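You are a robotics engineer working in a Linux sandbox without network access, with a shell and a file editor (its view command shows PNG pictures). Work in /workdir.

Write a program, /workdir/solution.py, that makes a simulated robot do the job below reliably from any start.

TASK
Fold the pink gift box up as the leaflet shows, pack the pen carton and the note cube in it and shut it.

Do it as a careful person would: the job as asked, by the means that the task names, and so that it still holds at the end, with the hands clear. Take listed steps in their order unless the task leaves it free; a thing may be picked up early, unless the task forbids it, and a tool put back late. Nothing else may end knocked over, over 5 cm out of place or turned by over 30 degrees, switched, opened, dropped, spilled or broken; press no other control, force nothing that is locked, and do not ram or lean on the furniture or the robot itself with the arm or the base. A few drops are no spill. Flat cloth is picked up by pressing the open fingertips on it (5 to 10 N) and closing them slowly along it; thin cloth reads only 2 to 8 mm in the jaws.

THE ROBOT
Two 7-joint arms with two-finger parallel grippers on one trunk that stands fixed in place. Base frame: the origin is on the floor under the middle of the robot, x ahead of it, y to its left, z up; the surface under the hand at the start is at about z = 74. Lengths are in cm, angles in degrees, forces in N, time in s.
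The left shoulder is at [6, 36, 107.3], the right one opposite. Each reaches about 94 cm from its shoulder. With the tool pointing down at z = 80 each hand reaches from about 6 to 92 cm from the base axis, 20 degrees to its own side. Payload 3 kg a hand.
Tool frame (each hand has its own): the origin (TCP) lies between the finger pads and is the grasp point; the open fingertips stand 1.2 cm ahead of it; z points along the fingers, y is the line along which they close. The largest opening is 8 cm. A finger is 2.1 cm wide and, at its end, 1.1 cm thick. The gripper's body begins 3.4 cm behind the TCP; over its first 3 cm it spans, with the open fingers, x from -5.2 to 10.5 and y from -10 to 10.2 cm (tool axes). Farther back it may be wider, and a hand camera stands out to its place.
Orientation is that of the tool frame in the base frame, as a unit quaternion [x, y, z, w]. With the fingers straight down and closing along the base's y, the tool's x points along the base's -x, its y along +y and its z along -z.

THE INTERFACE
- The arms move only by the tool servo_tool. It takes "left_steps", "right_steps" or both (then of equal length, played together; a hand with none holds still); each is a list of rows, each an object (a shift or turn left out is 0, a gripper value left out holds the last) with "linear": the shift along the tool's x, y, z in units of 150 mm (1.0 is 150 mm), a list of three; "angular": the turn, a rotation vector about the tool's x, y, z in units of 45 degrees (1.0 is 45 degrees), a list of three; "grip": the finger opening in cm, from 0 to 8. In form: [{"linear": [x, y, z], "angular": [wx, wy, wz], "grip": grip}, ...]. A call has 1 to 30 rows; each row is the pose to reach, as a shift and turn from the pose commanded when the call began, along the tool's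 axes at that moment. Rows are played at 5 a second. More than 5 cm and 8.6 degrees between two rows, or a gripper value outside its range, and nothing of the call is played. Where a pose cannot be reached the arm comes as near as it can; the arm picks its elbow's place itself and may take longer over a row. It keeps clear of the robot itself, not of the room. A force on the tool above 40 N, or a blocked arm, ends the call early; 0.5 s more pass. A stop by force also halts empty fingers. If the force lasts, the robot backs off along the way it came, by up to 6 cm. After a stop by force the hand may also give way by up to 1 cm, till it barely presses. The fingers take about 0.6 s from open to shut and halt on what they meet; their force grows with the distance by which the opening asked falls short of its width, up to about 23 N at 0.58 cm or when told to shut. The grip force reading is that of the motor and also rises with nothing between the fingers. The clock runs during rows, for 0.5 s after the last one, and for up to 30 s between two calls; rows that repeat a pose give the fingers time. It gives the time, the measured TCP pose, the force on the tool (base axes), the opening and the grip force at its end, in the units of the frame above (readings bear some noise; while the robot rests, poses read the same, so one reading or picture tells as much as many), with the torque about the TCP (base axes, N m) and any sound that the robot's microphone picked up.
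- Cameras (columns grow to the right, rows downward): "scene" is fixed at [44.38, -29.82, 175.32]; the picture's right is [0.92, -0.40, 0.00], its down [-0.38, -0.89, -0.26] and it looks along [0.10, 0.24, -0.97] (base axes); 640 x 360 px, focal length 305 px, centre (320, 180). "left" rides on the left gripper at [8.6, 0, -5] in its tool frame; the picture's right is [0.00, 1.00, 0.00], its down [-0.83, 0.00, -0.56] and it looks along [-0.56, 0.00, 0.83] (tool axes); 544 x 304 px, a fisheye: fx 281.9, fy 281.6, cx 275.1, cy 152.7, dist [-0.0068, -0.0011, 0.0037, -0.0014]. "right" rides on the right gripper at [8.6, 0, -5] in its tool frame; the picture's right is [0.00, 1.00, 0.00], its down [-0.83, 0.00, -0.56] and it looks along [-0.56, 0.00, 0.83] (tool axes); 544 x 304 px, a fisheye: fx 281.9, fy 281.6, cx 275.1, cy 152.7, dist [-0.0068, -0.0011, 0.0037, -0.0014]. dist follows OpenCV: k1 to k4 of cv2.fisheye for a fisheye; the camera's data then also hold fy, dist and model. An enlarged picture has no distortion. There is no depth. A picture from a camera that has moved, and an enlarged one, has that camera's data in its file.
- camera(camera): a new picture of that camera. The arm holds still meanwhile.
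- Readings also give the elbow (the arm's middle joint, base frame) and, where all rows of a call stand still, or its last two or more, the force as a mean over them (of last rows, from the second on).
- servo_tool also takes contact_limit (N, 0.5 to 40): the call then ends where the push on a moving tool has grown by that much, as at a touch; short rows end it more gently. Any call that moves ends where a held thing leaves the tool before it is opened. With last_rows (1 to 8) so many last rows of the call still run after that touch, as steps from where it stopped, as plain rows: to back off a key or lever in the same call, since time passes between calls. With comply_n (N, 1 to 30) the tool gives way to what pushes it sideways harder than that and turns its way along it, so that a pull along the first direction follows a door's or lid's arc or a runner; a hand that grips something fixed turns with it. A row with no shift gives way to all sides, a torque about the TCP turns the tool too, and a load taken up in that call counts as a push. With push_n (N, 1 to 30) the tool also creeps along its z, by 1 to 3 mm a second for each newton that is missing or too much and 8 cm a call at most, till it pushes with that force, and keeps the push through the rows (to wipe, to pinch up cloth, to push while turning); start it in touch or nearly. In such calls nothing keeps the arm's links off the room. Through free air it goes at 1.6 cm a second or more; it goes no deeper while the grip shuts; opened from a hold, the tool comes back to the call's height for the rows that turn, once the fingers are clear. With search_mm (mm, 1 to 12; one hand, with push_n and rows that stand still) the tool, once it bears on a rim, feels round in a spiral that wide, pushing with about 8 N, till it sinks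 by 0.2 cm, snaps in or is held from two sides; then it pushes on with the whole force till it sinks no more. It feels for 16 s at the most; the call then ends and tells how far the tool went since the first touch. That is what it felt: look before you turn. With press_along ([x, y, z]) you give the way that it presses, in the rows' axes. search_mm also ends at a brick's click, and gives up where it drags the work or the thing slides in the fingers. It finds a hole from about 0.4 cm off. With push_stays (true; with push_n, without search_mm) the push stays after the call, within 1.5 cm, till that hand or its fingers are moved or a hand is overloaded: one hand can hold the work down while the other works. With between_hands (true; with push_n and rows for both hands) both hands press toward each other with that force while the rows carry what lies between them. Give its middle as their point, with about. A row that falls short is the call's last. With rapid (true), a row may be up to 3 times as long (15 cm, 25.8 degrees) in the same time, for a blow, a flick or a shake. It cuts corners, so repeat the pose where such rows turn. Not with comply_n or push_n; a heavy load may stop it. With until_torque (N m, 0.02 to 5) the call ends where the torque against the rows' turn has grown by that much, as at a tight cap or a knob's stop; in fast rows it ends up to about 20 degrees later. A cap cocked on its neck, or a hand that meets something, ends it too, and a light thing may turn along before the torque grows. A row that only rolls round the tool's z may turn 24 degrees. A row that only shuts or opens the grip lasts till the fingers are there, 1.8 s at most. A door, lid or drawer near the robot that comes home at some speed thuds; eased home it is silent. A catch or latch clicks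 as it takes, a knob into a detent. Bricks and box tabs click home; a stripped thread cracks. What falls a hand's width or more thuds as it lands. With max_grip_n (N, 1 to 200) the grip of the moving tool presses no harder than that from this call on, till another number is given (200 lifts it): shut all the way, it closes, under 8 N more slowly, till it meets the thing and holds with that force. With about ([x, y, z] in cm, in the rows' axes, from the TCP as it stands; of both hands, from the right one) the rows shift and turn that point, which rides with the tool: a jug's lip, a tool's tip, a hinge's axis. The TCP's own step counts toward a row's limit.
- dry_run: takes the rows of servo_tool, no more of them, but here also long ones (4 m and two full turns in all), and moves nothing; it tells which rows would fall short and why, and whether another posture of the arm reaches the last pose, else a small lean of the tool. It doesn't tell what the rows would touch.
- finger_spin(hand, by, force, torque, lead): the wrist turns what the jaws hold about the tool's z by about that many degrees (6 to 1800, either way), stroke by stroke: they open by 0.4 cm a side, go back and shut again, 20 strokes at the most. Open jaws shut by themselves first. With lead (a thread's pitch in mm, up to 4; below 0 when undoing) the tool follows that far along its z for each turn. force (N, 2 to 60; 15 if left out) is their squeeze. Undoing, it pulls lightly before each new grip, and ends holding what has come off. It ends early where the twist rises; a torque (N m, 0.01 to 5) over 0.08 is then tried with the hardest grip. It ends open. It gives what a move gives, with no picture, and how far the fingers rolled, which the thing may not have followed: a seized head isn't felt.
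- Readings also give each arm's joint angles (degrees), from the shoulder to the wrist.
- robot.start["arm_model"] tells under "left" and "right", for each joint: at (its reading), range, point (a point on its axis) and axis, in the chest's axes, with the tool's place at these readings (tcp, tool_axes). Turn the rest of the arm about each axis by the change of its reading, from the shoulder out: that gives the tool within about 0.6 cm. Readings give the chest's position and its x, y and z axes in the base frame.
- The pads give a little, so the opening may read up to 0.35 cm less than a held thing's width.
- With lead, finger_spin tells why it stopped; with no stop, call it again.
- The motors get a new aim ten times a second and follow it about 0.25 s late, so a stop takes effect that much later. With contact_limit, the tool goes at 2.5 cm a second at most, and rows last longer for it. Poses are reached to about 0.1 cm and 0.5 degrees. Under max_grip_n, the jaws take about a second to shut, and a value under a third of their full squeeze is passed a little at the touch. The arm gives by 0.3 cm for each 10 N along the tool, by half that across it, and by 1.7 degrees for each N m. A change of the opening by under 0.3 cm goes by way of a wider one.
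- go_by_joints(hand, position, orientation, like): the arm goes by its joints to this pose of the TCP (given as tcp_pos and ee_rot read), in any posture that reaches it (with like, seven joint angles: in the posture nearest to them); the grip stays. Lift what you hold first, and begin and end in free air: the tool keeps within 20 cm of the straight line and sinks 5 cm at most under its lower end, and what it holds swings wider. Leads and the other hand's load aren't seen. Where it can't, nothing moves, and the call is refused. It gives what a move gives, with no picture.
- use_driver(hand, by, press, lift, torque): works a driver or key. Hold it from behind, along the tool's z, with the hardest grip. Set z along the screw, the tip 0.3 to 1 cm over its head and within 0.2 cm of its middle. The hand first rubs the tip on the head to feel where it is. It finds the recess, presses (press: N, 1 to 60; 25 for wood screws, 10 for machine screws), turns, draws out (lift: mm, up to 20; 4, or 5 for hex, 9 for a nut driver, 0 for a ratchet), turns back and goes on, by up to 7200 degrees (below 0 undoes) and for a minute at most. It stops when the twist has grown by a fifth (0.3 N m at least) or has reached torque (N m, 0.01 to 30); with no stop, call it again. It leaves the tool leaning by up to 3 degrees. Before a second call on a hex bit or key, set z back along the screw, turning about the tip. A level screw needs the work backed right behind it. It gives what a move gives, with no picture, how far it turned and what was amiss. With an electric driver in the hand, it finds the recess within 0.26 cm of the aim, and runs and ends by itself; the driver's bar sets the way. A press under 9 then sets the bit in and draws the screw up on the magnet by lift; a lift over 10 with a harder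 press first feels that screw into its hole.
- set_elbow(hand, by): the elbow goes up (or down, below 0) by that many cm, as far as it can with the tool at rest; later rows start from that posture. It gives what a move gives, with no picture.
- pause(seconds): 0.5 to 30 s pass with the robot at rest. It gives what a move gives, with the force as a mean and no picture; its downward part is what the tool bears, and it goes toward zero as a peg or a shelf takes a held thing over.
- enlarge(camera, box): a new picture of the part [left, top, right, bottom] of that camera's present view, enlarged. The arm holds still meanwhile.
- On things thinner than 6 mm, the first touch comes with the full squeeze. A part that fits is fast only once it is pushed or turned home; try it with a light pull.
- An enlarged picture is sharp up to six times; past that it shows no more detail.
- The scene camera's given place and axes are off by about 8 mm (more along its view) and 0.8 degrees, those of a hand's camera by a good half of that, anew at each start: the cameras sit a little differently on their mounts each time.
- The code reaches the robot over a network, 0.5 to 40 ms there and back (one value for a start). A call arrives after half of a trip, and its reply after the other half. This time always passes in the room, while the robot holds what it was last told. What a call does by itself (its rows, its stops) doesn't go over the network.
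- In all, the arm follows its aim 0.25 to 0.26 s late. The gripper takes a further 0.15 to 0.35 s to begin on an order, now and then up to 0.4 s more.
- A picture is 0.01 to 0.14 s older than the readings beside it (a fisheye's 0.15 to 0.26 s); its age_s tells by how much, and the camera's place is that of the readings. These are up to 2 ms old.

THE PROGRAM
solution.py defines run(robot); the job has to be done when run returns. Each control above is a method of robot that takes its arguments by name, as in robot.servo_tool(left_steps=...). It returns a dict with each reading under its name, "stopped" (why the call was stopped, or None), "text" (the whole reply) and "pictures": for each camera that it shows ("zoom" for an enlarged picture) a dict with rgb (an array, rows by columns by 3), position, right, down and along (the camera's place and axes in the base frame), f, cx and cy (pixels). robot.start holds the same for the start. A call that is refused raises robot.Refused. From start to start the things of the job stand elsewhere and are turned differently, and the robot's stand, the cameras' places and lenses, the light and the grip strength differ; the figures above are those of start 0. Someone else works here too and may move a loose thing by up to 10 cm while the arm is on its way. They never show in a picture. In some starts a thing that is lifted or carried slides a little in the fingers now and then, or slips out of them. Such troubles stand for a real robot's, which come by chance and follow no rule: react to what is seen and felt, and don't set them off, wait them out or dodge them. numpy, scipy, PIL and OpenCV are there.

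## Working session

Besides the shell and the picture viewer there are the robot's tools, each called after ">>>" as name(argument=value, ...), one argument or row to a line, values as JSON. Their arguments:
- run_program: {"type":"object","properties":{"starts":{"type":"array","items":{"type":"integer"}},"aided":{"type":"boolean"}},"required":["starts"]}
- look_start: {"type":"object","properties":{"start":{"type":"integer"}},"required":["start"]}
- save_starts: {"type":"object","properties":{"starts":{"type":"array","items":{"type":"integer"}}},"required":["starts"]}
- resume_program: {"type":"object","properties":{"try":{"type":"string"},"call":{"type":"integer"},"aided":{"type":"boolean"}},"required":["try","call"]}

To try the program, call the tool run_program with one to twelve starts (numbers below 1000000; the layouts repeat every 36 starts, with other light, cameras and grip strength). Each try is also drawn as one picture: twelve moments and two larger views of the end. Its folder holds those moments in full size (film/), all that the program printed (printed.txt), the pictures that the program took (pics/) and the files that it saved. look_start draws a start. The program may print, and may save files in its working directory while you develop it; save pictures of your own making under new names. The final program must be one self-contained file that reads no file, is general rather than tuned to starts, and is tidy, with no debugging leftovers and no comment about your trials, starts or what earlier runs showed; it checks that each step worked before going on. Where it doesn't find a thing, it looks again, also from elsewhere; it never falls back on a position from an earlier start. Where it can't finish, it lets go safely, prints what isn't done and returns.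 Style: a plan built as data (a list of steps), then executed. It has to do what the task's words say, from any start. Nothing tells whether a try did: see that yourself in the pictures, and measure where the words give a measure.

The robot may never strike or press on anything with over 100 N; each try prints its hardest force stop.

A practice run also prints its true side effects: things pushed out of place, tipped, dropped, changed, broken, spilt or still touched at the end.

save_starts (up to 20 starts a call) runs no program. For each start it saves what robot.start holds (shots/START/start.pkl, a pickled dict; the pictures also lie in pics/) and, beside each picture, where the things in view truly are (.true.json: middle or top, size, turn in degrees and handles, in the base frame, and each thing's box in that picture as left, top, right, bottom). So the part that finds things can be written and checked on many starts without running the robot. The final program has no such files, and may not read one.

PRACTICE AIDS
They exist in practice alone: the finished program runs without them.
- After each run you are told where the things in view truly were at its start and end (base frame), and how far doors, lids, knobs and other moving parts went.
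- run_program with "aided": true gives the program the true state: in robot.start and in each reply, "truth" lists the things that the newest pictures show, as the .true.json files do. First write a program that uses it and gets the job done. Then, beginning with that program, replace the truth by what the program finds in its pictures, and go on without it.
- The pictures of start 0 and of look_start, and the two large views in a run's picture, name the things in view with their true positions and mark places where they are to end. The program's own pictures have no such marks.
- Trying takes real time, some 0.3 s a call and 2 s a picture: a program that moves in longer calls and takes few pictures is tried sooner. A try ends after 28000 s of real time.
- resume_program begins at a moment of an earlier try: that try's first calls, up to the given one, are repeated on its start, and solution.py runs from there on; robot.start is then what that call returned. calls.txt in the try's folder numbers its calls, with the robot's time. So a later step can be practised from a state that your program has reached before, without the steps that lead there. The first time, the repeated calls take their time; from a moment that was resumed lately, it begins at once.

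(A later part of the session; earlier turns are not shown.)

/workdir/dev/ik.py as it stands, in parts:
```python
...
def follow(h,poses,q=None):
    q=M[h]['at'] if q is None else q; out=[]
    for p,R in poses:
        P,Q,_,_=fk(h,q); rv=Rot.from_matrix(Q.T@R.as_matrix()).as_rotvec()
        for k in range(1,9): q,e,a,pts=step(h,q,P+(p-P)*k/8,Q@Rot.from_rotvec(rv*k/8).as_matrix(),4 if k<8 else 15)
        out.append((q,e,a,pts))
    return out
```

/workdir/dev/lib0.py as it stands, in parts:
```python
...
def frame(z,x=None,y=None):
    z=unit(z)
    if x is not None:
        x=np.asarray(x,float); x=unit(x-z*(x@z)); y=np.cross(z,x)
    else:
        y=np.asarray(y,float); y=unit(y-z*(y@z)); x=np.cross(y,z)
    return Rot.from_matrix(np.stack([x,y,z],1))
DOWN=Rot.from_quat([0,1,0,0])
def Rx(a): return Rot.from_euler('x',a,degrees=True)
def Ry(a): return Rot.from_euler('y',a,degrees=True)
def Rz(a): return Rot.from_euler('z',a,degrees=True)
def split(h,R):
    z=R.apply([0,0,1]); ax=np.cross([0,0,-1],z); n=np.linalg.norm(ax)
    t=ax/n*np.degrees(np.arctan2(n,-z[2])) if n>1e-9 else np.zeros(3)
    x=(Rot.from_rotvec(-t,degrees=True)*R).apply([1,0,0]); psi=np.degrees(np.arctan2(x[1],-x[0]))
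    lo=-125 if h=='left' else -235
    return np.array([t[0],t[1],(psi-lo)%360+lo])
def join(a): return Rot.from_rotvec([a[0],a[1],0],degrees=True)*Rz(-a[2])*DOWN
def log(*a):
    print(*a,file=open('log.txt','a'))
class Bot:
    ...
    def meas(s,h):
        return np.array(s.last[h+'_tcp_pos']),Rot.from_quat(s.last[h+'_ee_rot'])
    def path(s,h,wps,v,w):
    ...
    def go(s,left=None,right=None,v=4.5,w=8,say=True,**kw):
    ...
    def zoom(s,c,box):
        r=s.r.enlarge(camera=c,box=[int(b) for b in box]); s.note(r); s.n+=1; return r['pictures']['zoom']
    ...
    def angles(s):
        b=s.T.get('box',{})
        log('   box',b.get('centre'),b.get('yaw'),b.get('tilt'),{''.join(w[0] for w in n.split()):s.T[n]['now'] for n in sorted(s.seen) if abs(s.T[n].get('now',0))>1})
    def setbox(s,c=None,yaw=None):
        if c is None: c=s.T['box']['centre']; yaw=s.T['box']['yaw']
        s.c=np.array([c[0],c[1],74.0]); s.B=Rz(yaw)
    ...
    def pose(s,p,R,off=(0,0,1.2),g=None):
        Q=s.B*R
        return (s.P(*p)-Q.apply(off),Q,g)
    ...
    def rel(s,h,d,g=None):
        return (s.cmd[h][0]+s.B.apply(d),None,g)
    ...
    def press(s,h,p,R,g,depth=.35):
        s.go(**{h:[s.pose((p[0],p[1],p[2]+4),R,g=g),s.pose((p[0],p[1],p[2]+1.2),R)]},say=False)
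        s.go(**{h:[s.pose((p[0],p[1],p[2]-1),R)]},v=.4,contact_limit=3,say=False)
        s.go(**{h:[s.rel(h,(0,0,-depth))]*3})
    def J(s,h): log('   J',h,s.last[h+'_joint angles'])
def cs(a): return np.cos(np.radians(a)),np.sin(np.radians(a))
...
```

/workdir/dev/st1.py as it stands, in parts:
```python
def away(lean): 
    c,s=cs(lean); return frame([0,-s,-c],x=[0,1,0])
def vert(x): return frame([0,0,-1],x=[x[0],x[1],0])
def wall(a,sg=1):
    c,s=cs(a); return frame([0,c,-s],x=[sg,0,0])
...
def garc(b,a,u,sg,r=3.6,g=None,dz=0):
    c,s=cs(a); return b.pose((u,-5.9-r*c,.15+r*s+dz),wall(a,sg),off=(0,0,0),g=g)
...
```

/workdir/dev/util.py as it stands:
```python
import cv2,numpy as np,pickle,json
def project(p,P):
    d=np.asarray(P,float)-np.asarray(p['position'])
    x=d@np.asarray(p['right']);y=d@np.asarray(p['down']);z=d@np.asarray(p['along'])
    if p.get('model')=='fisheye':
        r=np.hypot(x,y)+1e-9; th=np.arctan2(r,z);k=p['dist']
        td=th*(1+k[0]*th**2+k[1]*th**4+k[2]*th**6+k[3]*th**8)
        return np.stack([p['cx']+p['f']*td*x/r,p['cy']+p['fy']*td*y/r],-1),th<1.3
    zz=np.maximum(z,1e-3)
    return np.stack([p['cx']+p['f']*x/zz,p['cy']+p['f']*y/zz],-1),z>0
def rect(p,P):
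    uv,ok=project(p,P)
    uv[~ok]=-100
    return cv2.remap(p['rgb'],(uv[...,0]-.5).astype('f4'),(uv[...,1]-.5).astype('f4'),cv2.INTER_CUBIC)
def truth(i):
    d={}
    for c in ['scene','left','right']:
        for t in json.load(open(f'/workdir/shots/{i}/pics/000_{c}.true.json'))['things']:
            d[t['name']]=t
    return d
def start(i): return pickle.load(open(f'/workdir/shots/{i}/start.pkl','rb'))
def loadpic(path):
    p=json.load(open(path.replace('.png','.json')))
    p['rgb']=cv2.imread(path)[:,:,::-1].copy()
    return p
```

View /workdir/start0/pics/000_scene.png

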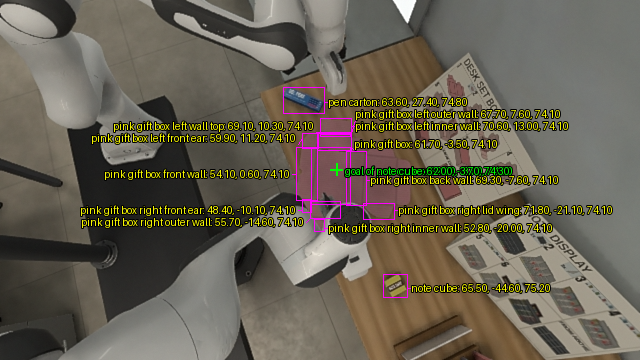

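```bash
cd /workdir; python3 - <<'E'
import sys; sys.path.insert(0,'dev')
from util import *
T=truth(8)
for n,t in T.items():
    print(n,{k:v for k,v in t.items() if k in('pivot','shut_open','moves','axis')})
E
ls runs/003_start8/pics runs/025_start8; cat runs/025_start8/printed.txt | head; ls pics | head
```

```text
pink gift box {}
pen carton {}
pink gift box inside {}
note cube {}
pink gift box right back ear {'moves': 'turns', 'axis': [-1.0, 0.05, 0.0], 'pivot': [52.8, -3.8, 74.1], 'shut_open': [90.0, 0.0]}
pink gift box right inner wall {'moves': 'turns', 'axis': [-1.0, 0.05, 0.0], 'pivot': [43.7, -9.9, 74.1], 'shut_open': [90.0, 0.0]}
pink gift box right lid wing {'moves': 'turns', 'axis': [-1.0, 0.05, 0.0], 'pivot': [61.0, -3.4, 74.1], 'shut_open': [90.0, 0.0]}
pink gift box right wall top {'moves': 'turns', 'axis': [-1.0, 0.05, 0.0], 'pivot': [43.8, -9.2, 74.1], 'shut_open': [90.0, 0.0]}
pink gift box right outer wall {'moves': 'turns', 'axis': [-1.0, 0.05, 0.0], 'pivot': [44.0, -3.7, 74.1], 'shut_open': [90.0, 0.0]}
pink gift box left inner wall {'moves': 'turns', 'axis': [1.0, -0.05, 0.0], 'pivot': [45.3, 22.1, 74.1], 'shut_open': [90.0, 0.0]}
pink gift box left back ear {'moves': 'turns', 'axis': [1.0, -0.05, 0.0], 'pivot': [53.7, 15.1, 74.1], 'shut_open': [90.0, 0.0]}
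pink gift box left wall top {'moves': 'turns', 'axis': [1.0, -0.05, 0.0], 'pivot': [45.3, 21.4, 74.1], 'shut_open': [90.0, 0.0]}
pink gift box back wall {'moves': 'turns', 'axis': [-0.05, -1.0, 0.0], 'pivot': [50.4, 5.8, 74.1], 'shut_open': [90.0, 0.0]}
pink gift box left lid wing {'moves': 'turns', 'axis': [1.0, -0.05, 0.0], 'pivot': [61.9, 13.9, 74.1], 'shut_open': [90.0, 0.0]}
pink gift box left outer wall {'moves': 'turns', 'axis': [1.0, -0.05, 0.0], 'pivot': [45.0, 15.9, 74.1], 'shut_open': [90.0, 0.0]}
pink gift box lid {'moves': 'turns', 'axis': [-0.05, -1.0, 0.0], 'pivot': [55.9, 5.5, 74.1], 'shut_open': [90.0, 0.0]}
runs/003_start8/pics:
000_left.json
000_left.png
000_right.json
000_right.png
000_scene.json
000_scene.png
001_zoom.json
001_zoom.png
002_zoom.json
002_zoom.png
003_zoom.json
003_zoom.png
004_zoom.json
004_zoom.png
005_zoom.json
005_zoom.png

runs/025_start8:
calls.txt
film
film.png
log.txt
pics
printed.txt
solution.py
```

```bash
cd /workdir; python3 - <<'E'
import cv2,numpy as np
ims=[cv2.resize(cv2.imread(f'runs/003_start8/pics/00{i}_zoom.png'),(640,360)) for i in range(1,6)]
ims.append(ims[0]*0)
cv2.imwrite('/tmp/m.png',np.vstack([np.hstack(ims[i:i+2]) for i in (0,2,4)]))
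E
```

```text
(no output)
```

View /tmp/m.png

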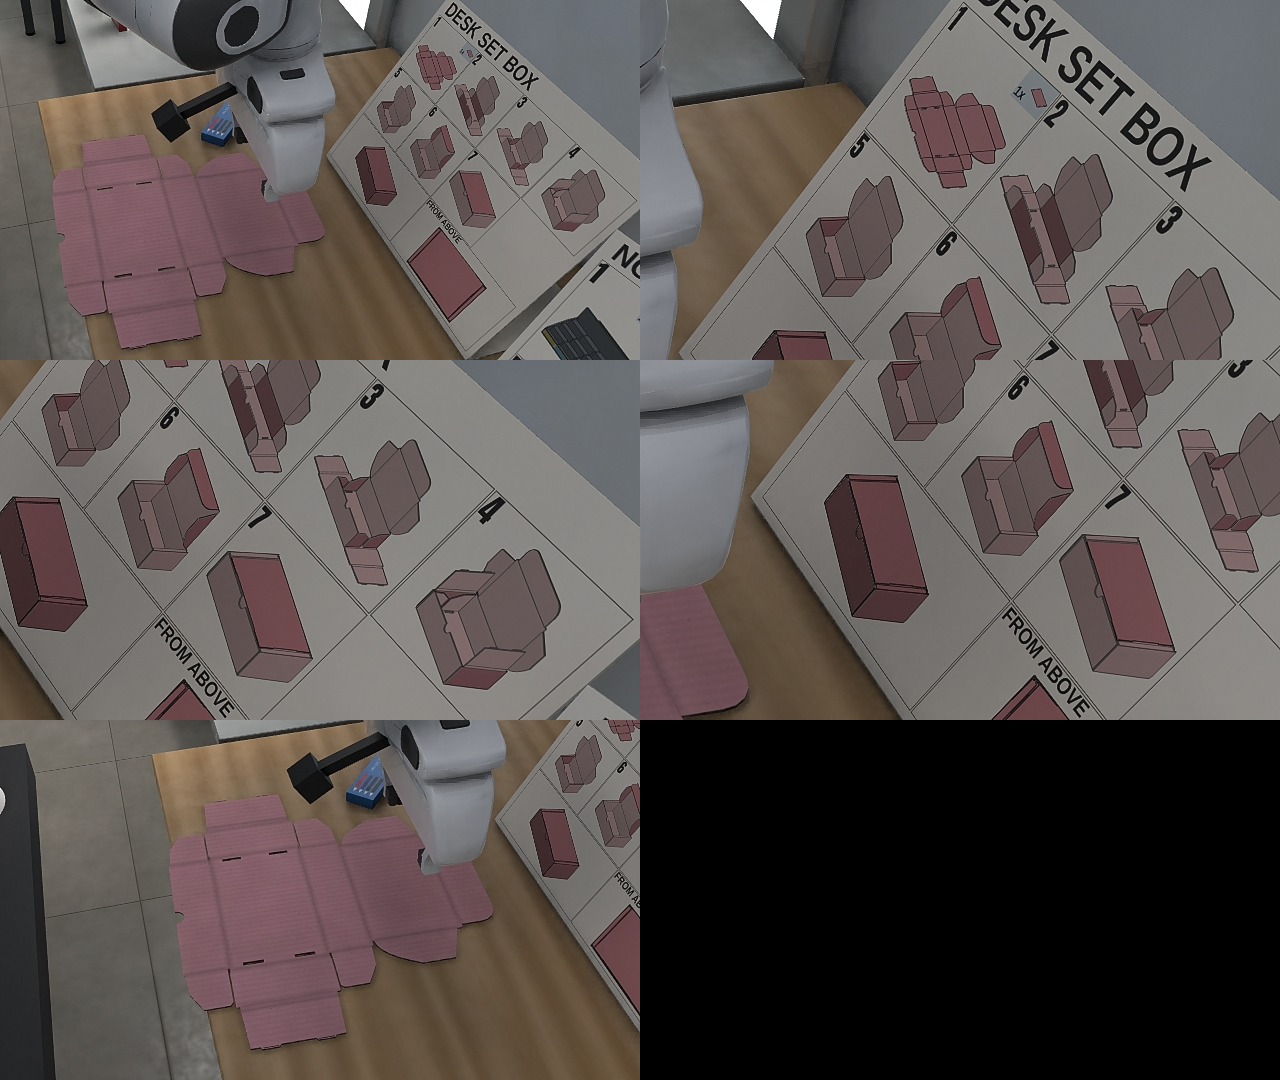

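```bash
cd /workdir; ls runs/025_start8/pics runs/025_start8/film; cat runs/024_start8/calls.txt | cut -c1-120 | tail -8; python3 - <<'E'
import cv2,numpy as np,glob
f=sorted(glob.glob('/workdir/runs/025_start8/film/*.png'))
print([ (x.split('/')[-1],cv2.imread(x).shape) for x in f])
E
```

```text
runs/025_start8/film:
00_34s.png
01_40s.png
02_40s.png
03_45s.png
04_65s.png
05_65s.png
06_71s.png
07_71s.png
08_80s.png
09_86s.png
10_86s.png
11_88s.png

runs/025_start8/pics:
041_right.json
041_right.png
045_right.json
045_right.png
050_left.json
050_left.png
24 67.9 s servo_tool
25 73.3 s servo_tool
26 74.8 s servo_tool
27 74.8 s camera
28 76.2 s servo_tool
29 77.4 s servo_tool
30 78.5 s servo_tool
31 78.5 s camera
[('00_34s.png', (400, 640, 3)), ('01_40s.png', (400, 640, 3)), ('02_40s.png', (400, 640, 3)), ('03_45s.png', (400, 640, 3)), ('04_65s.png', (400, 640, 3)), ('05_65s.png', (400, 640, 3)), ('06_71s.png', (400, 640, 3)), ('07_71s.png', (400, 640, 3)), ('08_80s.png', (400, 640, 3)), ('09_86s.png', (400, 640, 3)), ('10_86s.png', (400, 640, 3)), ('11_88s.png', (400, 640, 3))]
```

View /workdir/runs/025_start8/film.png

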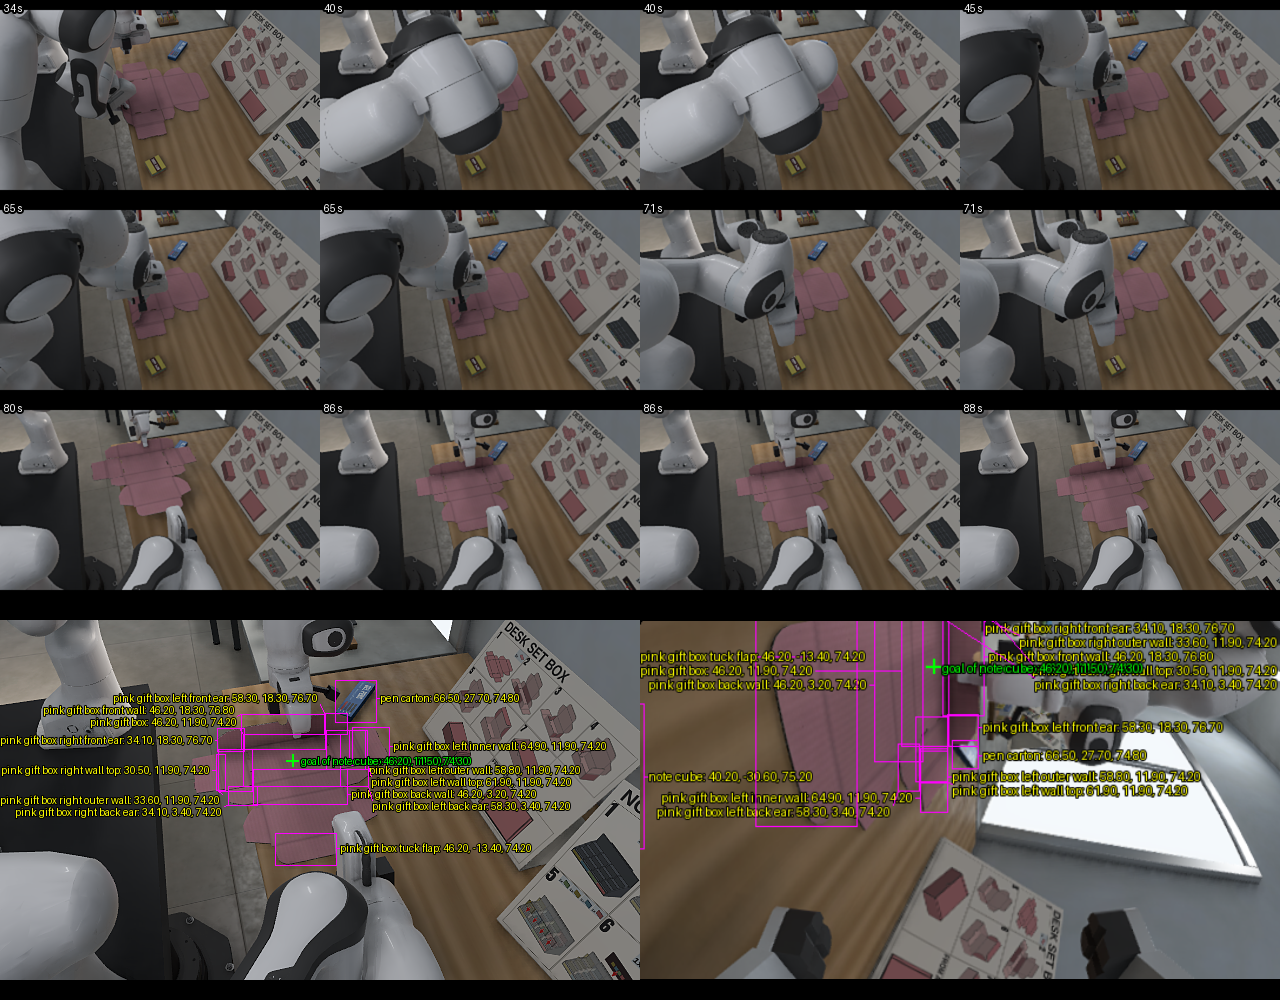

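```bash
cd /workdir; cat dev/st1.py - <<'E' | dev/mk.sh
def run(robot):
    b=Bot(robot)
    c,s=cs(34); R=frame([-s,c,0],x=[-c,-s,0])
    cam=np.array([55,-22,108.]); p=cam-R.apply([8.6,0,-5])
    b.go(left=[([55,18,100],DOWN,8)],right=[(p,R,8)])
    for k,(Q,g) in enumerate(((DOWN,8),(Rz(-90)*DOWN,8),(Rz(-90)*DOWN,0))):
        b.go(left=[([55,18,100],Q,g)]*5)
        z=b.zoom('right',[122,52,422,252]); log(b.meas('left')[0],b.meas('left')[1].as_quat())
E
```

```text
(no output)
```

>>> run_program(
  starts=[8],
)

```text
start 8: the program ran to its end; ended at 11 s after 7 calls; force stops 0; side effects: none; picture: runs/026_start8/film.png
truly, at the start (base frame, cm): pink gift box middle [44.5, 6.1, 74.1], turned -93.0 degrees; pen carton middle [66.5, 27.7, 74.8], turned -132.0 degrees; pink gift box inside top [44.9, 6.1, 74.3], turned -93.0 degrees; note cube middle [40.2, -30.6, 75.2], turned 105.0 degrees; pink gift box right back ear middle [52.4, -6.4, 74.1], turned to 0.0 degrees (shut 90.0, open 0.0); pink gift box right inner wall middle [43.6, -12.6, 74.1], turned to 0.0 degrees (shut 90.0, open 0.0); pink gift box right lid wing middle [61.3, -5.5, 74.1], turned to 0.0 degrees (shut 90.0, open 0.0); pink gift box right wall top middle [43.7, -9.6, 74.1], turned to 0.0 degrees (shut 90.0, open 0.0); pink gift box right outer wall middle [43.9, -6.5, 74.1], turned to -0.0 degrees (shut 90.0, open 0.0); pink gift box left inner wall middle [45.5, 24.8, 74.1], turned to 0.0 degrees (shut 90.0, open 0.0); pink gift box left back ear middle [53.6, 17.8, 74.1], turned to 0.0 degrees (shut 90.0, open 0.0); pink gift box left wall top middle [45.3, 21.8, 74.1], turned to 0.0 degrees (shut 90.0, open 0.0); pink gift box back wall middle [53.2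, 5.7, 74.1], turned to -0.0 degrees (shut 90.0, open 0.0); pink gift box left lid wing middle [62.3, 15.9, 74.1], turned to 0.0 degrees (shut 90.0, open 0.0); pink gift box left outer wall middle [45.2, 18.7, 74.1], turned to -0.0 degrees (shut 90.0, open 0.0); pink gift box lid middle [61.7, 5.3, 74.1], turned to -0.0 degrees (shut 90.0, open 0.0)
truly, at the end (base frame, cm): pink gift box middle [44.5, 6.1, 74.1], turned -93.0 degrees; pen carton middle [66.5, 27.7, 74.8], turned -132.0 degrees; pink gift box inside top [44.9, 6.1, 74.3], turned -93.0 degrees; note cube middle [40.2, -30.6, 75.2], turned 105.0 degrees; pink gift box left back ear middle [53.6, 17.8, 74.1], turned to 0.0 degrees (shut 90.0, open 0.0); pink gift box left lid wing middle [62.3, 15.9, 74.1], turned to 0.0 degrees (shut 90.0, open 0.0); pink gift box left outer wall middle [45.2, 18.7, 74.1], turned to -0.0 degrees (shut 90.0, open 0.0); pink gift box left wall top middle [45.3, 21.8, 74.1], turned to 0.0 degrees (shut 90.0, open 0.0); pink gift box left inner wall middle [45.5, 24.8, 74.1], turned to 0.0 degrees (shut 90.0, open 0.0); pink gift box back wall middle [53.2, 5.7, 74.1], turned to -0.0 degrees (shut 90.0, open 0.0); pink gift box lid middle [61.7, 5.3, 74.1], turned to -0.0 degrees (shut 90.0, open 0.0); pink gift box left front ear middle [36.6, 18.6, 74.1], turned to -0.0 degrees (shut 90.0, open 0.0); pink gift box tuck flap middle [69.8, 4.8, 74.1], turned to -0.0 degrees (shut 90.0, open 0.0); pink gift box front wall middle [35.9, 6.5, 74.1], turned to -0.0 degrees (shut 90.0, open 0.0); pink gift box right lid wing middle [61.3, -5.5, 74.1], turned to 0.0 degrees (shut 90.0, open 0.0); pink gift box right back ear middle [52.4, -6.4, 74.1], turned to 0.0 degrees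 (shut 90.0, open 0.0)
truly, parts that move: pink gift box right back ear turns from 90 (shut) to 0 (open) degrees: 0 at the start, 0 to 0 on the way, 0 at the end; pink gift box right inner wall turns from 90 (shut) to 0 (open) degrees: 0 at the start, 0 to 0 on the way, 0 at the end; pink gift box right lid wing turns from 90 (shut) to 0 (open) degrees: 0 at the start, 0 to 0 on the way, 0 at the end; pink gift box right wall top turns from 90 (shut) to 0 (open) degrees: 0 at the start, 0 to 0 on the way, 0 at the end; pink gift box right outer wall turns from 90 (shut) to 0 (open) degrees: -0 at the start, -0 to -0 on the way, -0 at the end; pink gift box left inner wall turns from 90 (shut) to 0 (open) degrees: 0 at the start, 0 to 0 on the way, 0 at the end; pink gift box left back ear turns from 90 (shut) to 0 (open) degrees: 0 at the start, 0 to 0 on the way, 0 at the end; pink gift box left wall top turns from 90 (shut) to 0 (open) degrees: 0 at the start, 0 to 0 on the way, 0 at the end
```

```bash
cd /workdir; cat runs/026_start8/log.txt; python3 - <<'E'
import sys; sys.path.insert(0,'dev')
from util import *
import glob
f=sorted(glob.glob('runs/026_start8/pics/*zoom.png'))
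ims=[]
for x in f:
    p=loadpic(x); print(p['rgb'].shape,p['position'],p['along'],p['f'])
    s=22
    a,z=np.meshgrid(np.arange(-13*s,13*s)/s,np.arange(-24*s,3*s)/s)
    P=np.stack([55+a,18+0*a,100-z],-1)
    im=rect(p,P)[:,:,::-1].copy()
    for k in range(-12,13,2):
        cv2.line(im,((k+13)*s,0),((k+13)*s,im.shape[0]),(0,200,0) if k else (0,0,255),1); cv2.putText(im,str(k),((k+13)*s+2,12),0,.4,(0,0,255),1)
    for k in range(-24,3,2):
        cv2.line(im,(0,(k+24)*s),(im.shape[1],(k+24)*s),(0,200,0) if k else (0,0,255),1); cv2.putText(im,str(k),(2,(k+24)*s-2),0,.4,(0,0,255),1)
    ims.append(im)
cv2.imwrite('/tmp/m.png',np.hstack(ims))
E
```

```text
#1 l tip=[55.22 17.97 99.04] e=0.33 F=[ 0.6 -0.1 -0.2] g=7.97 r tip=[ 58.61 -12.15 107.95] e=0.13 F=[ 0.5  0.3 -0.3] g=8.01
#2 l tip=[55.21 17.97 99.04] e=0.32 F=[-0.4 -0.8  0.5] g=7.97
[ 55.21  17.97 100.24] [-0.  1.  0.  0.]
#4 l tip=[55.06 17.94 98.79] e=0.09 F=[ 0.1  0.6 -0.4] g=7.97
[55.06 17.94 99.99] [ 0.71  0.71  0.   -0.  ]
#6 l tip=[55.06 17.94 98.79] e=0.09 F=[0.  0.5 0.4] g=0.0
[55.06 17.94 99.99] [ 0.71  0.71  0.   -0.  ]
(544, 544, 3) [54.93, -22.15, 107.95] [0.008, 1.0, -0.0014] 437.4
(544, 544, 3) [54.93, -22.15, 107.94] [0.0081, 1.0, -0.0014] 437.4
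(544, 544, 3) [54.93, -22.15, 107.94] [0.0081, 1.0, -0.0014] 437.4
```

View /tmp/m.png

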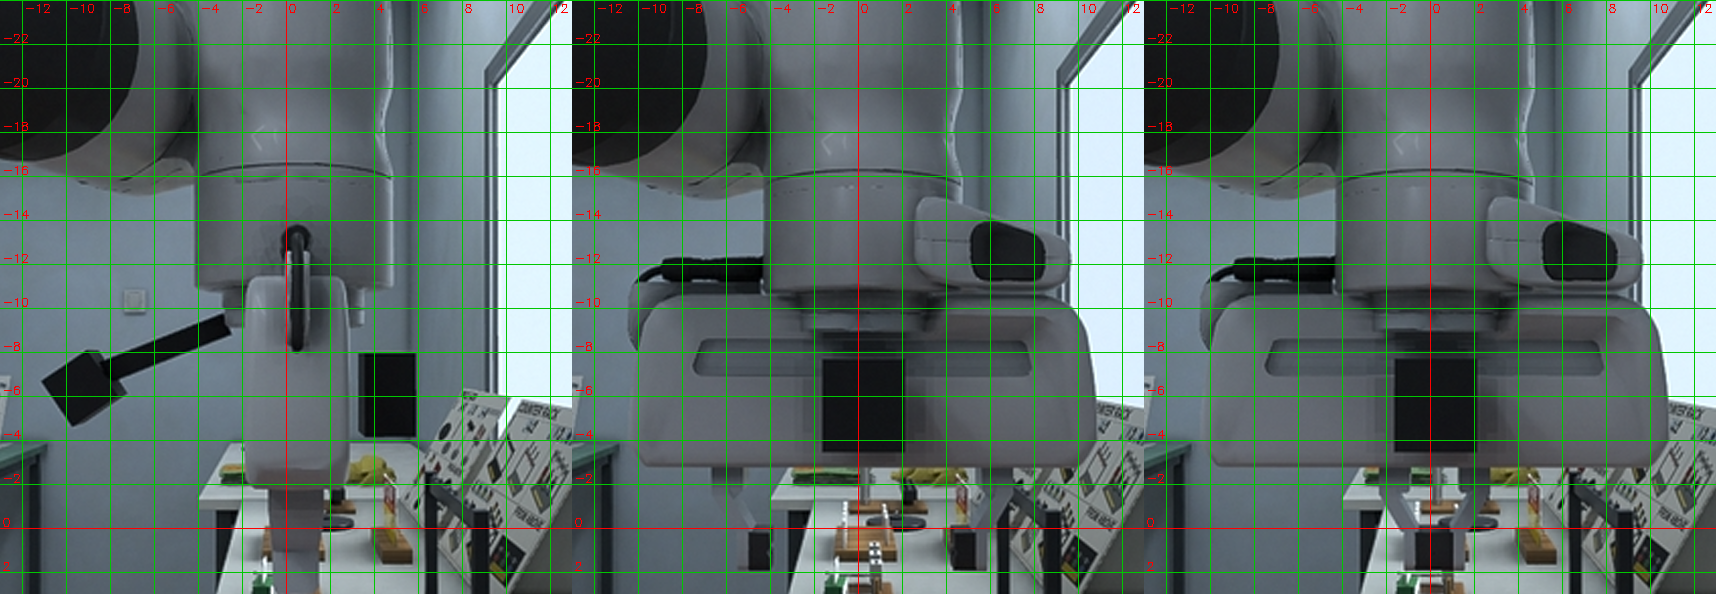

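```bash
cd /workdir
cat > dev/geo.py <<'E'
import numpy as np,cv2,sys
sys.path.insert(0,'/workdir/dev')
exec(open('/workdir/dev/lib0.py').read()); exec(open('/workdir/dev/st1.py').read())
def hinge(p,ax,a):
    T=np.eye(4); R=Rot.from_rotvec(np.array(ax,float)*np.radians(a)).as_matrix(); T[:3,:3]=R; T[:3,3]=np.array(p)-R@np.array(p); return T
def panels(A):
    g=lambda k:A.get(k,0); I=np.eye(4); I[2,3]=.15; out={}
    rc=lambda u,a,b:[(-u,a),(u,a),(u,b),(-u,b)]
    F=I@hinge((0,-5.9,0),(-1,0,0),g('fw')); B=I@hinge((0,5.9,0),(1,0,0),g('bw')); L=B@hinge((0,11.4,0),(1,0,0),g('l')); T=L@hinge((0,22.85,0),(1,0,0),g('tf'))
    out['floor']=(I,rc(9.83,-5.9,5.9)); out['fw']=(F,rc(9.49,-11.4,-5.9)); out['bw']=(B,rc(9.49,5.9,11.4)); out['l']=(L,rc(8.7,11.4,22.85))
    out['tf']=(T,[(-8.2,22.85),(8.2,22.85),(8.2,26.5),(7,27.75),(-7,27.75),(-8.2,26.5)])
    for n,s in (('l',-1),('r',1)):
        ax=(0,-s,0); m=lambda P,t=1:[(s*u,t*v) for u,v in P]
        ear=[(9.49,6.15),(14.9,6.15),(14.8,9.7),(12.4,11.1),(9.49,11.2)]
        out[n+'fe']=(F@hinge((s*9.49,0,0),ax,g(n+'fe')),m(ear,-1)); out[n+'be']=(B@hinge((s*9.49,0,0),ax,g(n+'be')),m(ear))
        out[n+'lw']=(L@hinge((s*8.7,0,0),ax,g(n+'lw')),m([(8.7,11.7),(10.3,12.5),(11.7,14),(13.1,16.5),(13.2,20.6),(8.7,22.3)]))
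        O=I@hinge((s*9.83,0,0),ax,g(n+'ow')); W=O@hinge((s*15.33,0,0),ax,g(n+'wt')); N=W@hinge((s*16,0,0),ax,g(n+'iw'))
        out[n+'ow']=(O,m([(9.83,-5.9),(15.33,-5.9),(15.33,5.9),(9.83,5.9)])); out[n+'wt']=(W,m([(15.33,-5.9),(16,-5.6),(16,5.6),(15.33,5.9)]))
        out[n+'iw']=(N,m([(16,-5.6),(21.5,-5.3),(21.5,5.3),(16,5.6)]))
    return out
def blk(x,y,z,st=.6):
    ax=[np.linspace(a,b,max(2,int(np.ceil(abs(b-a)/st))+1)) for a,b in (x,y,z)]
    G=np.stack(np.meshgrid(*ax,indexing='ij'),-1); k=np.zeros(G.shape[:3],bool); k[[0,-1]]=1; k[:,[0,-1]]=1; k[:,:,[0,-1]]=1
    return G[k]
def hand(g):
    H={}
    tip=blk((-1.05,1.05),(g/2,g/2+1.1),(-.6,1.2),.3); arm=blk((-1.05,1.05),(0,1.2),(-3.4,-.6),.3); arm[:,1]+=g/2+np.clip((-.6-arm[:,2])*.95,0,1.4)
    H['tip']=np.vstack([tip,tip*[1,-1,1]]); H['finger']=np.vstack([arm,arm*[1,-1,1]])
    H['body']=blk((-1.9,1.9),(-10.1,10.1),(-10.5,-3.4)); H['black']=blk((-5.2,-2.7),(-1.7,1.7),(-8,-4.4))
    H['cam']=np.vstack([Ry(-34).apply(blk((-1.5,1.5),(-1.5,1.5),(-1.5,1.5)))+[9.3,0,-6.5],np.linspace((3,0,-9.3),(8.4,0,-7.2),10)])
    a,z=np.meshgrid(np.linspace(0,6.28,36),np.linspace(-28,-11,18)); H['wrist']=np.vstack([np.stack([4.4*np.cos(a),4.4*np.sin(a),z],-1).reshape(-1,3),Rz(-135).apply(blk((3,9),(-2,2),(-14.5,-11)))])
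    return H
def pdist(P,T,poly):
    Q=(P-T[:3,3])@T[:3,:3]; V=np.array(poly,float); E=np.roll(V,-1,0)-V
    d=Q[:,None,:2]-V; t=np.clip((d*E).sum(-1)/(E*E).sum(-1),0,1); e=np.linalg.norm(d-t[...,None]*E,axis=-1).min(1)
    c=E[:,0]*d[...,1]-E[:,1]*d[...,0]; e[(c>=0).all(1)|(c<=0).all(1)]=0
    return np.hypot(e,Q[:,2])-.15
def place(p,R,g,off=(0,0,1.2)):
    return {k:R.apply(P-np.array(off))+np.array(p) for k,P in hand(g).items()}
def clear(p,R,g,A,off=(0,0,1.2),lim=1.0,other=None):
    H=place(p,R,g,off); out=[]
    for k,P in H.items():
        if P[:,2].min()<lim and k not in('tip',): out.append(f'{k}/table {P[:,2].min():.1f}')
        for n,(T,poly) in panels(A).items():
            d=pdist(P,T,poly).min()
            if d<(lim if k not in ('tip','finger') else .25): out.append(f'{k}/{n} {d:.1f}')
    if other:
        from scipy.spatial import cKDTree
        out.append('hands %.1f'%cKDTree(np.vstack(list(other.values()))).query(np.vstack(list(H.values())))[0].min())
    return ', '.join(out)
def draw(A,hands,name='/tmp/m.png',s=12):
    ims=[]
    for ax in ((0,1),(0,2),(1,2)):
        im=np.full((480,600,3),255,np.uint8); o=np.array([300,300 if ax[1]==1 else 420])
        px=lambda P:(P[:,ax]*[s,-s]+o).astype(np.int32)
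        for H,c in zip(hands,((200,100,0),(0,150,0),(0,0,0))):
            for P in H.values():
                for q in px(P): cv2.circle(im,tuple(map(int,q)),0,c,-1)
        for T,poly in panels(A).values():
            P=np.c_[np.array(poly),np.zeros(len(poly))]@T[:3,:3].T+T[:3,3]; cv2.polylines(im,[px(P)],True,(120,0,220),1)
        ims.append(im)
    cv2.imwrite(name,np.hstack(ims))
E
cat > /tmp/t.py <<'E'
exec(open('/workdir/dev/geo.py').read())
import ik
def fork(th,gam=0,u=7,L=20):
    c,s=cs(th); w=np.array([0,c,s]); cg,sg=cs(gam)
    return (u,5.9+L*c,.15+L*s),frame(np.array([-cg,0,0])-sg*w,x=w)
for gam in (0,15):
  for th in (30,60,95,120,140):
    p,R=fork(th,gam); A=dict(fw=84,bw=th)
    print(gam,th,clear(p,R,.3,A,off=(0,0,0),lim=1.5,other=place((-2,-1,.3),D,4) if th<100 else None))
for v in (-2,-1,0): print(v,clear((-2,v,.3),D,4,dict(fw=84,bw=97),lim=1.5))
for cx,cy in ((38.4,0),(55.4,0),(38.4,15),(55.4,15),(46,8)):
  for gam in (0,15):
    c=np.array([cx,cy,74]); B=Rz(-90); poses=[(c+B.apply([25,10,20]),B*vert((0.7,0.7)))]
    p,R=fork(0,gam); poses.append((c+B.apply(np.array(p)+[0,0,12]),B*R))
    for th in (30,60,95,120,140):
        p,R=fork(th,gam); poses.append((c+B.apply(p),B*R))
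    o=ik.follow('right',poses); print(cx,cy,gam,[(round(e,1),round(a)) for q,e,a,_ in o], o[1][0].round(),o[-1][0].round())
E
python3 /tmp/t.py
```

```text
0 30 tip/tf -0.0, finger/tf -0.0, body/table 0.5, black/rlw -0.1, hands 12.4
0 60 tip/tf -0.0, finger/tf -0.0, black/rlw -0.1, hands 7.1
0 95 tip/tf -0.0, finger/tf -0.0, black/rlw -0.1, hands 3.0
0 120 tip/tf -0.0, finger/tf -0.0, black/rlw -0.1
0 140 tip/tf -0.0, finger/tf -0.0, black/rlw -0.1
15 30 tip/tf -0.0, finger/tf -0.0, body/table 0.9, black/rlw 1.0, hands 13.4
15 60 tip/tf -0.0, finger/tf -0.0, black/rlw 1.0, hands 8.0
15 95 tip/tf -0.0, finger/tf -0.0, black/rlw 1.0, hands 2.7
15 120 tip/tf -0.0, finger/tf -0.0, black/rlw 1.0
15 140 tip/tf -0.0, finger/tf -0.0, black/rlw 1.0
-2 tip/floor 0.0, black/l 1.4, wrist/l -0.1, wrist/tf 0.7
-1 tip/floor 0.0, black/bw 0.9, black/l 0.4, wrist/l -0.1, wrist/tf -0.1
0 tip/floor 0.0, black/bw 0.1, black/l -0.1, wrist/l -0.1, wrist/tf -0.1
38.4 0 0 [(np.float64(0.0), 0), (np.float64(0.1), 30), (np.float64(3.5), 38), (np.float64(8.9), 66), (np.float64(38.4), 107), (np.float64(28.4), 83), (np.float64(27.7), 83)] [  34.   51.  -29.  105.  114.  102. -207.] [ 162.   97.   18.  164.  107.  -31. -132.]
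38.4 0 15 [(np.float64(0.0), 0), (np.float64(0.1), 4), (np.float64(3.4), 9), (np.float64(2.9), 14), (np.float64(1.4), 20), (np.float64(0.0), 0), (np.float64(2.9), 6)] [ -42.   85.   65.   96.   21.   56. -207.] [ -81.   97.   44.  151. -162.    1. -201.]
55.4 0 0 [(np.float64(0.0), 0), (np.float64(0.0), 0), (np.float64(11.3), 9), (np.float64(9.7), 19), (np.float64(6.7), 38), (np.float64(14.8), 62), (np.float64(27.1), 112)] [ -21.   94.   67.   53.   24.   61. -204.] [-126.   97.   20.  155.  -84.   22. -207.]
55.4 0 15 [(np.float64(0.0), 0), (np.float64(17.5), 18), (np.float64(6.9), 14), (np.float64(108.7), 78), (np.float64(36.2), 160), (np.float64(43.7), 161), (np.float64(49.3), 158)] [   4.   97.   75.   19.   12.  100. -193.] [-162.  -97.  151.    8.  132.  -31. -207.]
38.4 15 0 [(np.float64(0.0), 0), (np.float64(4.2), 7), (np.float64(10.3), 16), (np.float64(5.9), 16), (np.float64(0.2), 1), (np.float64(5.5), 16), (np.float64(10.4), 21)] [ -32.   97.   78.  100.    6.   22. -204.] [ -52.   97.   58.  131. -162.   -2. -197.]
38.4 15 15 [(np.float64(0.0), 0), (np.float64(0.0), 0), (np.float64(5.7), 7), (np.float64(2.5), 6), (np.float64(0.0), 0), (np.float64(2.1), 5), (np.float64(8.4), 22)] [ -26.   96.   73.   86.   13.   46. -204.] [ -54.   97.   59.  142. -162.   22. -171.]
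55.4 15 0 [(np.float64(0.0), 0), (np.float64(10.3), 11), (np.float64(16.5), 4), (np.float64(16.0), 11), (np.float64(8.4), 21), (np.float64(5.3), 36), (np.float64(3.0), 7)] [  -5.   97.   76.   35.   18.   51. -202.] [ -31.   97.   64.  102. -142.  -24. -201.]
55.4 15 15 [(np.float64(0.0), 0), (np.float64(8.3), 18), (np.float64(10.7), 10), (np.float64(101.1), 158), (np.float64(102.8), 133), (np.float64(120.9), 140), (np.float64(122.7), 79)] [  -2.   97.   80.   30.    3.   63. -199.] [ 162.   97.   36.    8.  -89.   53. -207.]
46 8 0 [(np.float64(0.0), 0), (np.float64(0.8), 1), (np.float64(10.5), 11), (np.float64(6.7), 17), (np.float64(6.5), 27), (np.float64(5.3), 42), (np.float64(4.1), 10)] [ -32.   97.   76.   86.   14.   37. -205.] [ -52.   97.   57.  125. -152.  -16. -202.]
46 8 15 [(np.float64(0.0), 0), (np.float64(0.0), 0), (np.float64(5.7), 8), (np.float64(3.6), 12), (np.float64(1.2), 14), (np.float64(0.0), 0), (np.float64(5.6), 10)] [ -22.   93.   68.   67.   17.   62. -204.] [ -62.   97.   59.  136. -162.    5. -190.]
```

```bash
cd /workdir; cat runs/022_start8/log.txt | cut -c1-170; cat runs/022_start8/calls.txt
```

```text
#2 l tip=[-0.    0.1   0.66] e=0.00 F=[-0.1 -0.3  1.3] g=5.98 TOUCH
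#3 l tip=[-0.03  0.09  0.56] e=0.70 F=[-4.8 -7.7 23.3] g=5.94
   box [42.5, 2.9, 74.1] -91.0 0 {}
#4 r tip=[ -0.16 -11.18  -1.99] e=0.17 F=[-0.6  0.7  0.1] g=0.0
#5 r tip=[ 0.07 -6.09  3.5 ] e=0.20 F=[ 0.6 -4.4  2.1] g=0.0
   box [42.7, 2.8, 74.1] -91.0 0 {'fw': 94.6}
#6 r tip=[ -0.   -12.38   3.98] e=0.12 F=[ 0.1  0.8 -1.1] g=0.0
   box [42.7, 2.8, 74.1] -91.0 0 {'fw': 47.4}
   J right [9.1, 16.0, 46.8, 152.8, -102.6, 42.4, 60.1]
#9 r tip=[ 7.64 -7.41  2.02] e=0.15 F=[-0.3 -0.   0. ] g=4.01
#10 r tip=[ 7.62 -7.37  2.09] e=0.13 F=[-0.   1.2  1.9] g=0.26
   box [42.6, 2.9, 74.1] -91.0 0 {'fw': 51.4}
#11 r tip=[ 7.5  -4.77  2.42] e=0.08 F=[ 0.5 -0.2  2.5] g=0.26
   box [42.4, 3.0, 74.2] -91.0 0 {'fw': 119.1}
#12 l tip=[-7.48 -3.14  6.05] e=0.07 F=[ 0.5  0.1 -0.5] g=0.01
#13 l tip=[-7.52 -3.1   5.06] e=0.09 F=[-0.4 -0.4 -1. ] g=0.01
   box [42.4, 3.0, 74.2] -91.0 0 {'fw': 119.3}
#14 r tip=[13.95 -3.02 11.96] e=0.07 F=[ 0.3 -0.2 -0.7] g=2.49
   box [42.6, 3.0, 74.1] -92.0 0 {'fw': 111.5}
#15 l tip=[-7.46 -0.47  1.74] e=0.31 F=[-4.4 -0.2 11.3] g=0.01
   box [42.2, 3.0, 74.1] -91.0 0 {'fw': 97.5}
#16 l tip=[-7.68 -5.82  8.71] e=0.20 F=[-0.6 -0.9  0.7] g=0.01
   box [42.2, 3.0, 74.2] -91.0 0 {'fw': 73.3}
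1 1.8 s servo_tool
2 2.7 s servo_tool
3 4.1 s servo_tool
4 6.2 s servo_tool
5 7.2 s servo_tool
6 7.2 s camera
7 13.4 s servo_tool
8 14.3 s servo_tool
9 16.0 s servo_tool
10 17.1 s servo_tool
11 18.9 s servo_tool
12 24.0 s servo_tool
13 26.0 s servo_tool
14 26.7 s servo_tool
15 30.2 s servo_tool
16 31.6 s servo_tool
17 33.7 s servo_tool
18 36.7 s servo_tool
19 37.8 s servo_tool
20 39.2 s servo_tool
21 42.1 s servo_tool
22 48.3 s servo_tool
23 51.8 s servo_tool
```

```bash
cd /workdir; cat > /tmp/t.py <<'E'
exec(open('/workdir/dev/geo.py').read())
import ik
np.set_printoptions(legacy='1.25')
def lift(th,a,u=7.5,r=3.6):
    c,s=cs(th); c2,s2=cs(th+a); return (u,5.9-11.8*c-r*c2,.15+11.8*s+r*s2),wall(th+a,1)
def inbox(p,R,th):
    Q=Rx(th); H=np.array([0,5.9,.15]); return H+Q.apply(np.array(p)-H),Q*R
for lean in (0,15,25):
  pin=((-5,9,.3),away(lean))
  for th,a in ((0,60),(40,55),(75,45),(85,40)):
    p,R=lift(th,a); q,Q=inbox(*pin,th)
    Hh=place(*pin,6); Hg=place(p,R,.3,(0,0,0))
    from scipy.spatial import cKDTree
    d=cKDTree(np.vstack(list(Hh.values()))).query(np.vstack(list(Hg.values())))[0].min()
    print(lean,th,[x for x in clear(q,Q,6,dict(fw=a,bw=th),lim=1.5).split(', ') if 'table' not in x],round(d,1))
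for cx,cy in ((38.4,0),(55.4,0),(38.4,15),(55.4,15),(46,8)):
    c=np.array([cx,cy,74]); B=Rz(-90); poses=[(c+B.apply([15,-5,15]),B*vert((1,0)))]
    for th,a in ((0,50),(0,120),(40,55),(75,45),(85,40)):
        p,R=lift(th,a); poses.append((c+B.apply(p),B*R))
    o=ik.follow('right',poses); print(cx,cy,[(round(e,1),round(a)) for q,e,a,_ in o], o[1][0].round(),o[-1][0].round())
    poses=[(c+B.apply([-15,5,15]),B*vert((-1,0))),(c+B.apply([-5,9,1.5]),B*away(15))]
    o=ik.follow('left',poses); print('   ',[(round(e,1),round(a)) for q,e,a,_ in o], o[1][0].round())
E
python3 /tmp/t.py
```

```text
0 0 ['tip/bw 0.0'] 7.8
0 40 ['tip/bw -0.0'] 1.9
0 75 ['tip/bw -0.0', 'black/floor -0.1', 'wrist/floor 0.8', 'wrist/fw -0.1', 'wrist/lfe -0.1', 'wrist/low 0.8'] 2.6
0 85 ['tip/bw -0.0', 'body/floor 1.5', 'body/low 1.5', 'body/lwt 1.5', 'black/floor -0.1', 'wrist/floor 0.5', 'wrist/fw -0.1', 'wrist/lfe -0.1', 'wrist/low 0.4'] 1.8
15 0 ['tip/bw -0.1', 'tip/lbe 0.2'] 10.3
15 40 ['tip/bw -0.1', 'tip/lbe 0.2'] 3.2
15 75 ['tip/bw -0.1', 'tip/lbe 0.2', 'black/floor 1.2', 'wrist/fw -0.1', 'wrist/lfe -0.1'] 0.4
15 85 ['tip/bw -0.1', 'tip/lbe 0.2', 'black/floor -0.0', 'wrist/fw -0.1', 'wrist/lfe -0.1'] 1.0
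25 0 ['tip/bw -0.1', 'tip/lbe 0.2', 'cam/l 1.0'] 11.5
25 40 ['tip/bw -0.1', 'tip/lbe 0.2', 'cam/l 1.0'] 5.2
25 75 ['tip/bw -0.1', 'tip/lbe 0.2', 'cam/l 1.0'] 1.7
25 85 ['tip/bw -0.1', 'tip/lbe 0.2', 'black/floor 1.2', 'cam/l 1.0', 'wrist/fw 0.2', 'wrist/lfe -0.1'] 0.5
38.4 0 [(0.0, 0), (0.0, 0), (0.0, 0), (0.0, 0), (0.0, 0), (0.0, 0)] [   2.   28.   51.  155. -117.   55.   67.] [-32.  49.  68. 116. -24.  76. -38.]
    [(0.0, 0), (0.0, 0)] [  11.   36.   23.  122.   -9.   37. -141.]
55.4 0 [(0.0, 0), (0.0, 0), (0.0, 0), (0.0, 0), (0.0, 0), (0.0, 0)] [101.  59. -58. 145. -22. -27.   1.] [  9.  50.  20.  72.  -1.  92. -63.]
    [(0.0, 0), (0.0, 0)] [   4.   57.   29.   84.  -21.   59. -143.]
38.4 15 [(0.0, 0), (0.0, 0), (0.0, 0), (0.0, 0), (0.0, 0), (0.0, 0)] [ 65.  28.   2. 133. -89.  37.  60.] [  3.  45.  46.  96.  -6.  76. -40.]
    [(0.0, 0), (0.0, 0)] [   6.   27.   12.  136.   -2.   32. -160.]
55.4 15 [(0.0, 0), (0.0, 0), (0.0, 0), (0.0, 0), (0.0, 0), (6.4, 8)] [ 71.  40. -24. 117. -86.  17.  47.] [ 30.  81.  21.  20.  -2. 115. -52.]
    [(0.0, 0), (0.0, 0)] [  -9.   49.   26.   99.  -20.   53. -154.]
46 8 [(0.0, 0), (0.0, 0), (0.0, 0), (0.0, 0), (0.0, 0), (0.0, 0)] [  62.   27.   -9.  136. -104.   29.   65.] [ -0.  47.  41.  89.  -8.  82. -48.]
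    [(0.0, 0), (0.0, 0)] [   0.   39.   23.  116.  -14.   42. -148.]
```

```bash
cd /workdir; cat >> dev/st1.py <<'E'
def lift(b,th,a,u=7.5,r=3.6,sg=1,dz=.15,g=None):
    c,s=cs(th); c2,s2=cs(th+a); return b.pose((u,5.9-11.8*c-r*c2,.15+dz+11.8*s+r*s2),wall(th+a,sg),off=(0,0,0),g=g)
def outw(sg,lean):
    c,s=cs(lean); return frame([-sg*s,0,-c],x=[sg,0,0])
def chain(b,th,u=0,d=0):
    c,s=cs(th); L=21.85 if th<80 else 21.85-1.6*min(1,(th-80)/20)
    return b.pose((u,5.9+L*c+1.2+d,max(.5,.15+20.25*s-(1.2 if th<50 else 0))),D)
def stageB2(b):
    b.go(right=[garc(b,a,7.5,1,dz=.15) for a in np.linspace(120,66,8)]); b.angles()
    b.go(left=[b.pose((-12,8,10),vert((-1,1)),g=3),b.pose((-6,9,5),away(15))])
    b.press('left',(-6,9,.55),away(15),3,.8); b.angles()
    b.go(right=[lift(b,th,66-th*.25) for th in range(0,61,5)]+[(None,)]*5); b.angles()
    b.go(right=[lift(b,th,66-th*.25) for th in range(60,24,-5)]); b.angles()
    b.go(left=[b.rel('left',(0,0,2))],v=1,say=False); b.angles()
    b.go(left=[b.pose((-12,14,20),vert((-1,1)),g=0),b.pose((-16,18,20),vert((-1,-1)))]); b.angles()
    b.go(right=[lift(b,th,66-th*.25,dz=0) for th in range(25,-1,-5)]); b.angles()
    b.go(right=[garc(b,66,7.5,1,g=3)]*4+[garc(b,66,7.5,1,9),b.pose((18.5,0,10),outw(1,12),g=7)],v=2); b.cam('left'); b.cam('scene'); b.angles()
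def stageB3(b):
    b.press('right',(18.5,1,.55),outw(1,12),7,.8); b.angles()
    b.go(left=[b.pose((-3,30,18),D),chain(b,15,0,2)]); b.J('left')
    b.go(left=[chain(b,th) for th in range(15,91,5)]); b.cam('scene'); b.angles()
    b.go(left=[chain(b,th) for th in range(90,131,5)]); b.angles()
    b.go(left=[chain(b,th) for th in range(130,146,3)]); b.cam('scene'); b.angles()
E
cat dev/st1.py - <<'E' | dev/mk.sh
def run(robot):
    b=Bot(robot); b.setbox([42.5,2.9,0],-91)
    stageB2(b); b.setbox(); stageB3(b)
E
```

```text
(no output)
```

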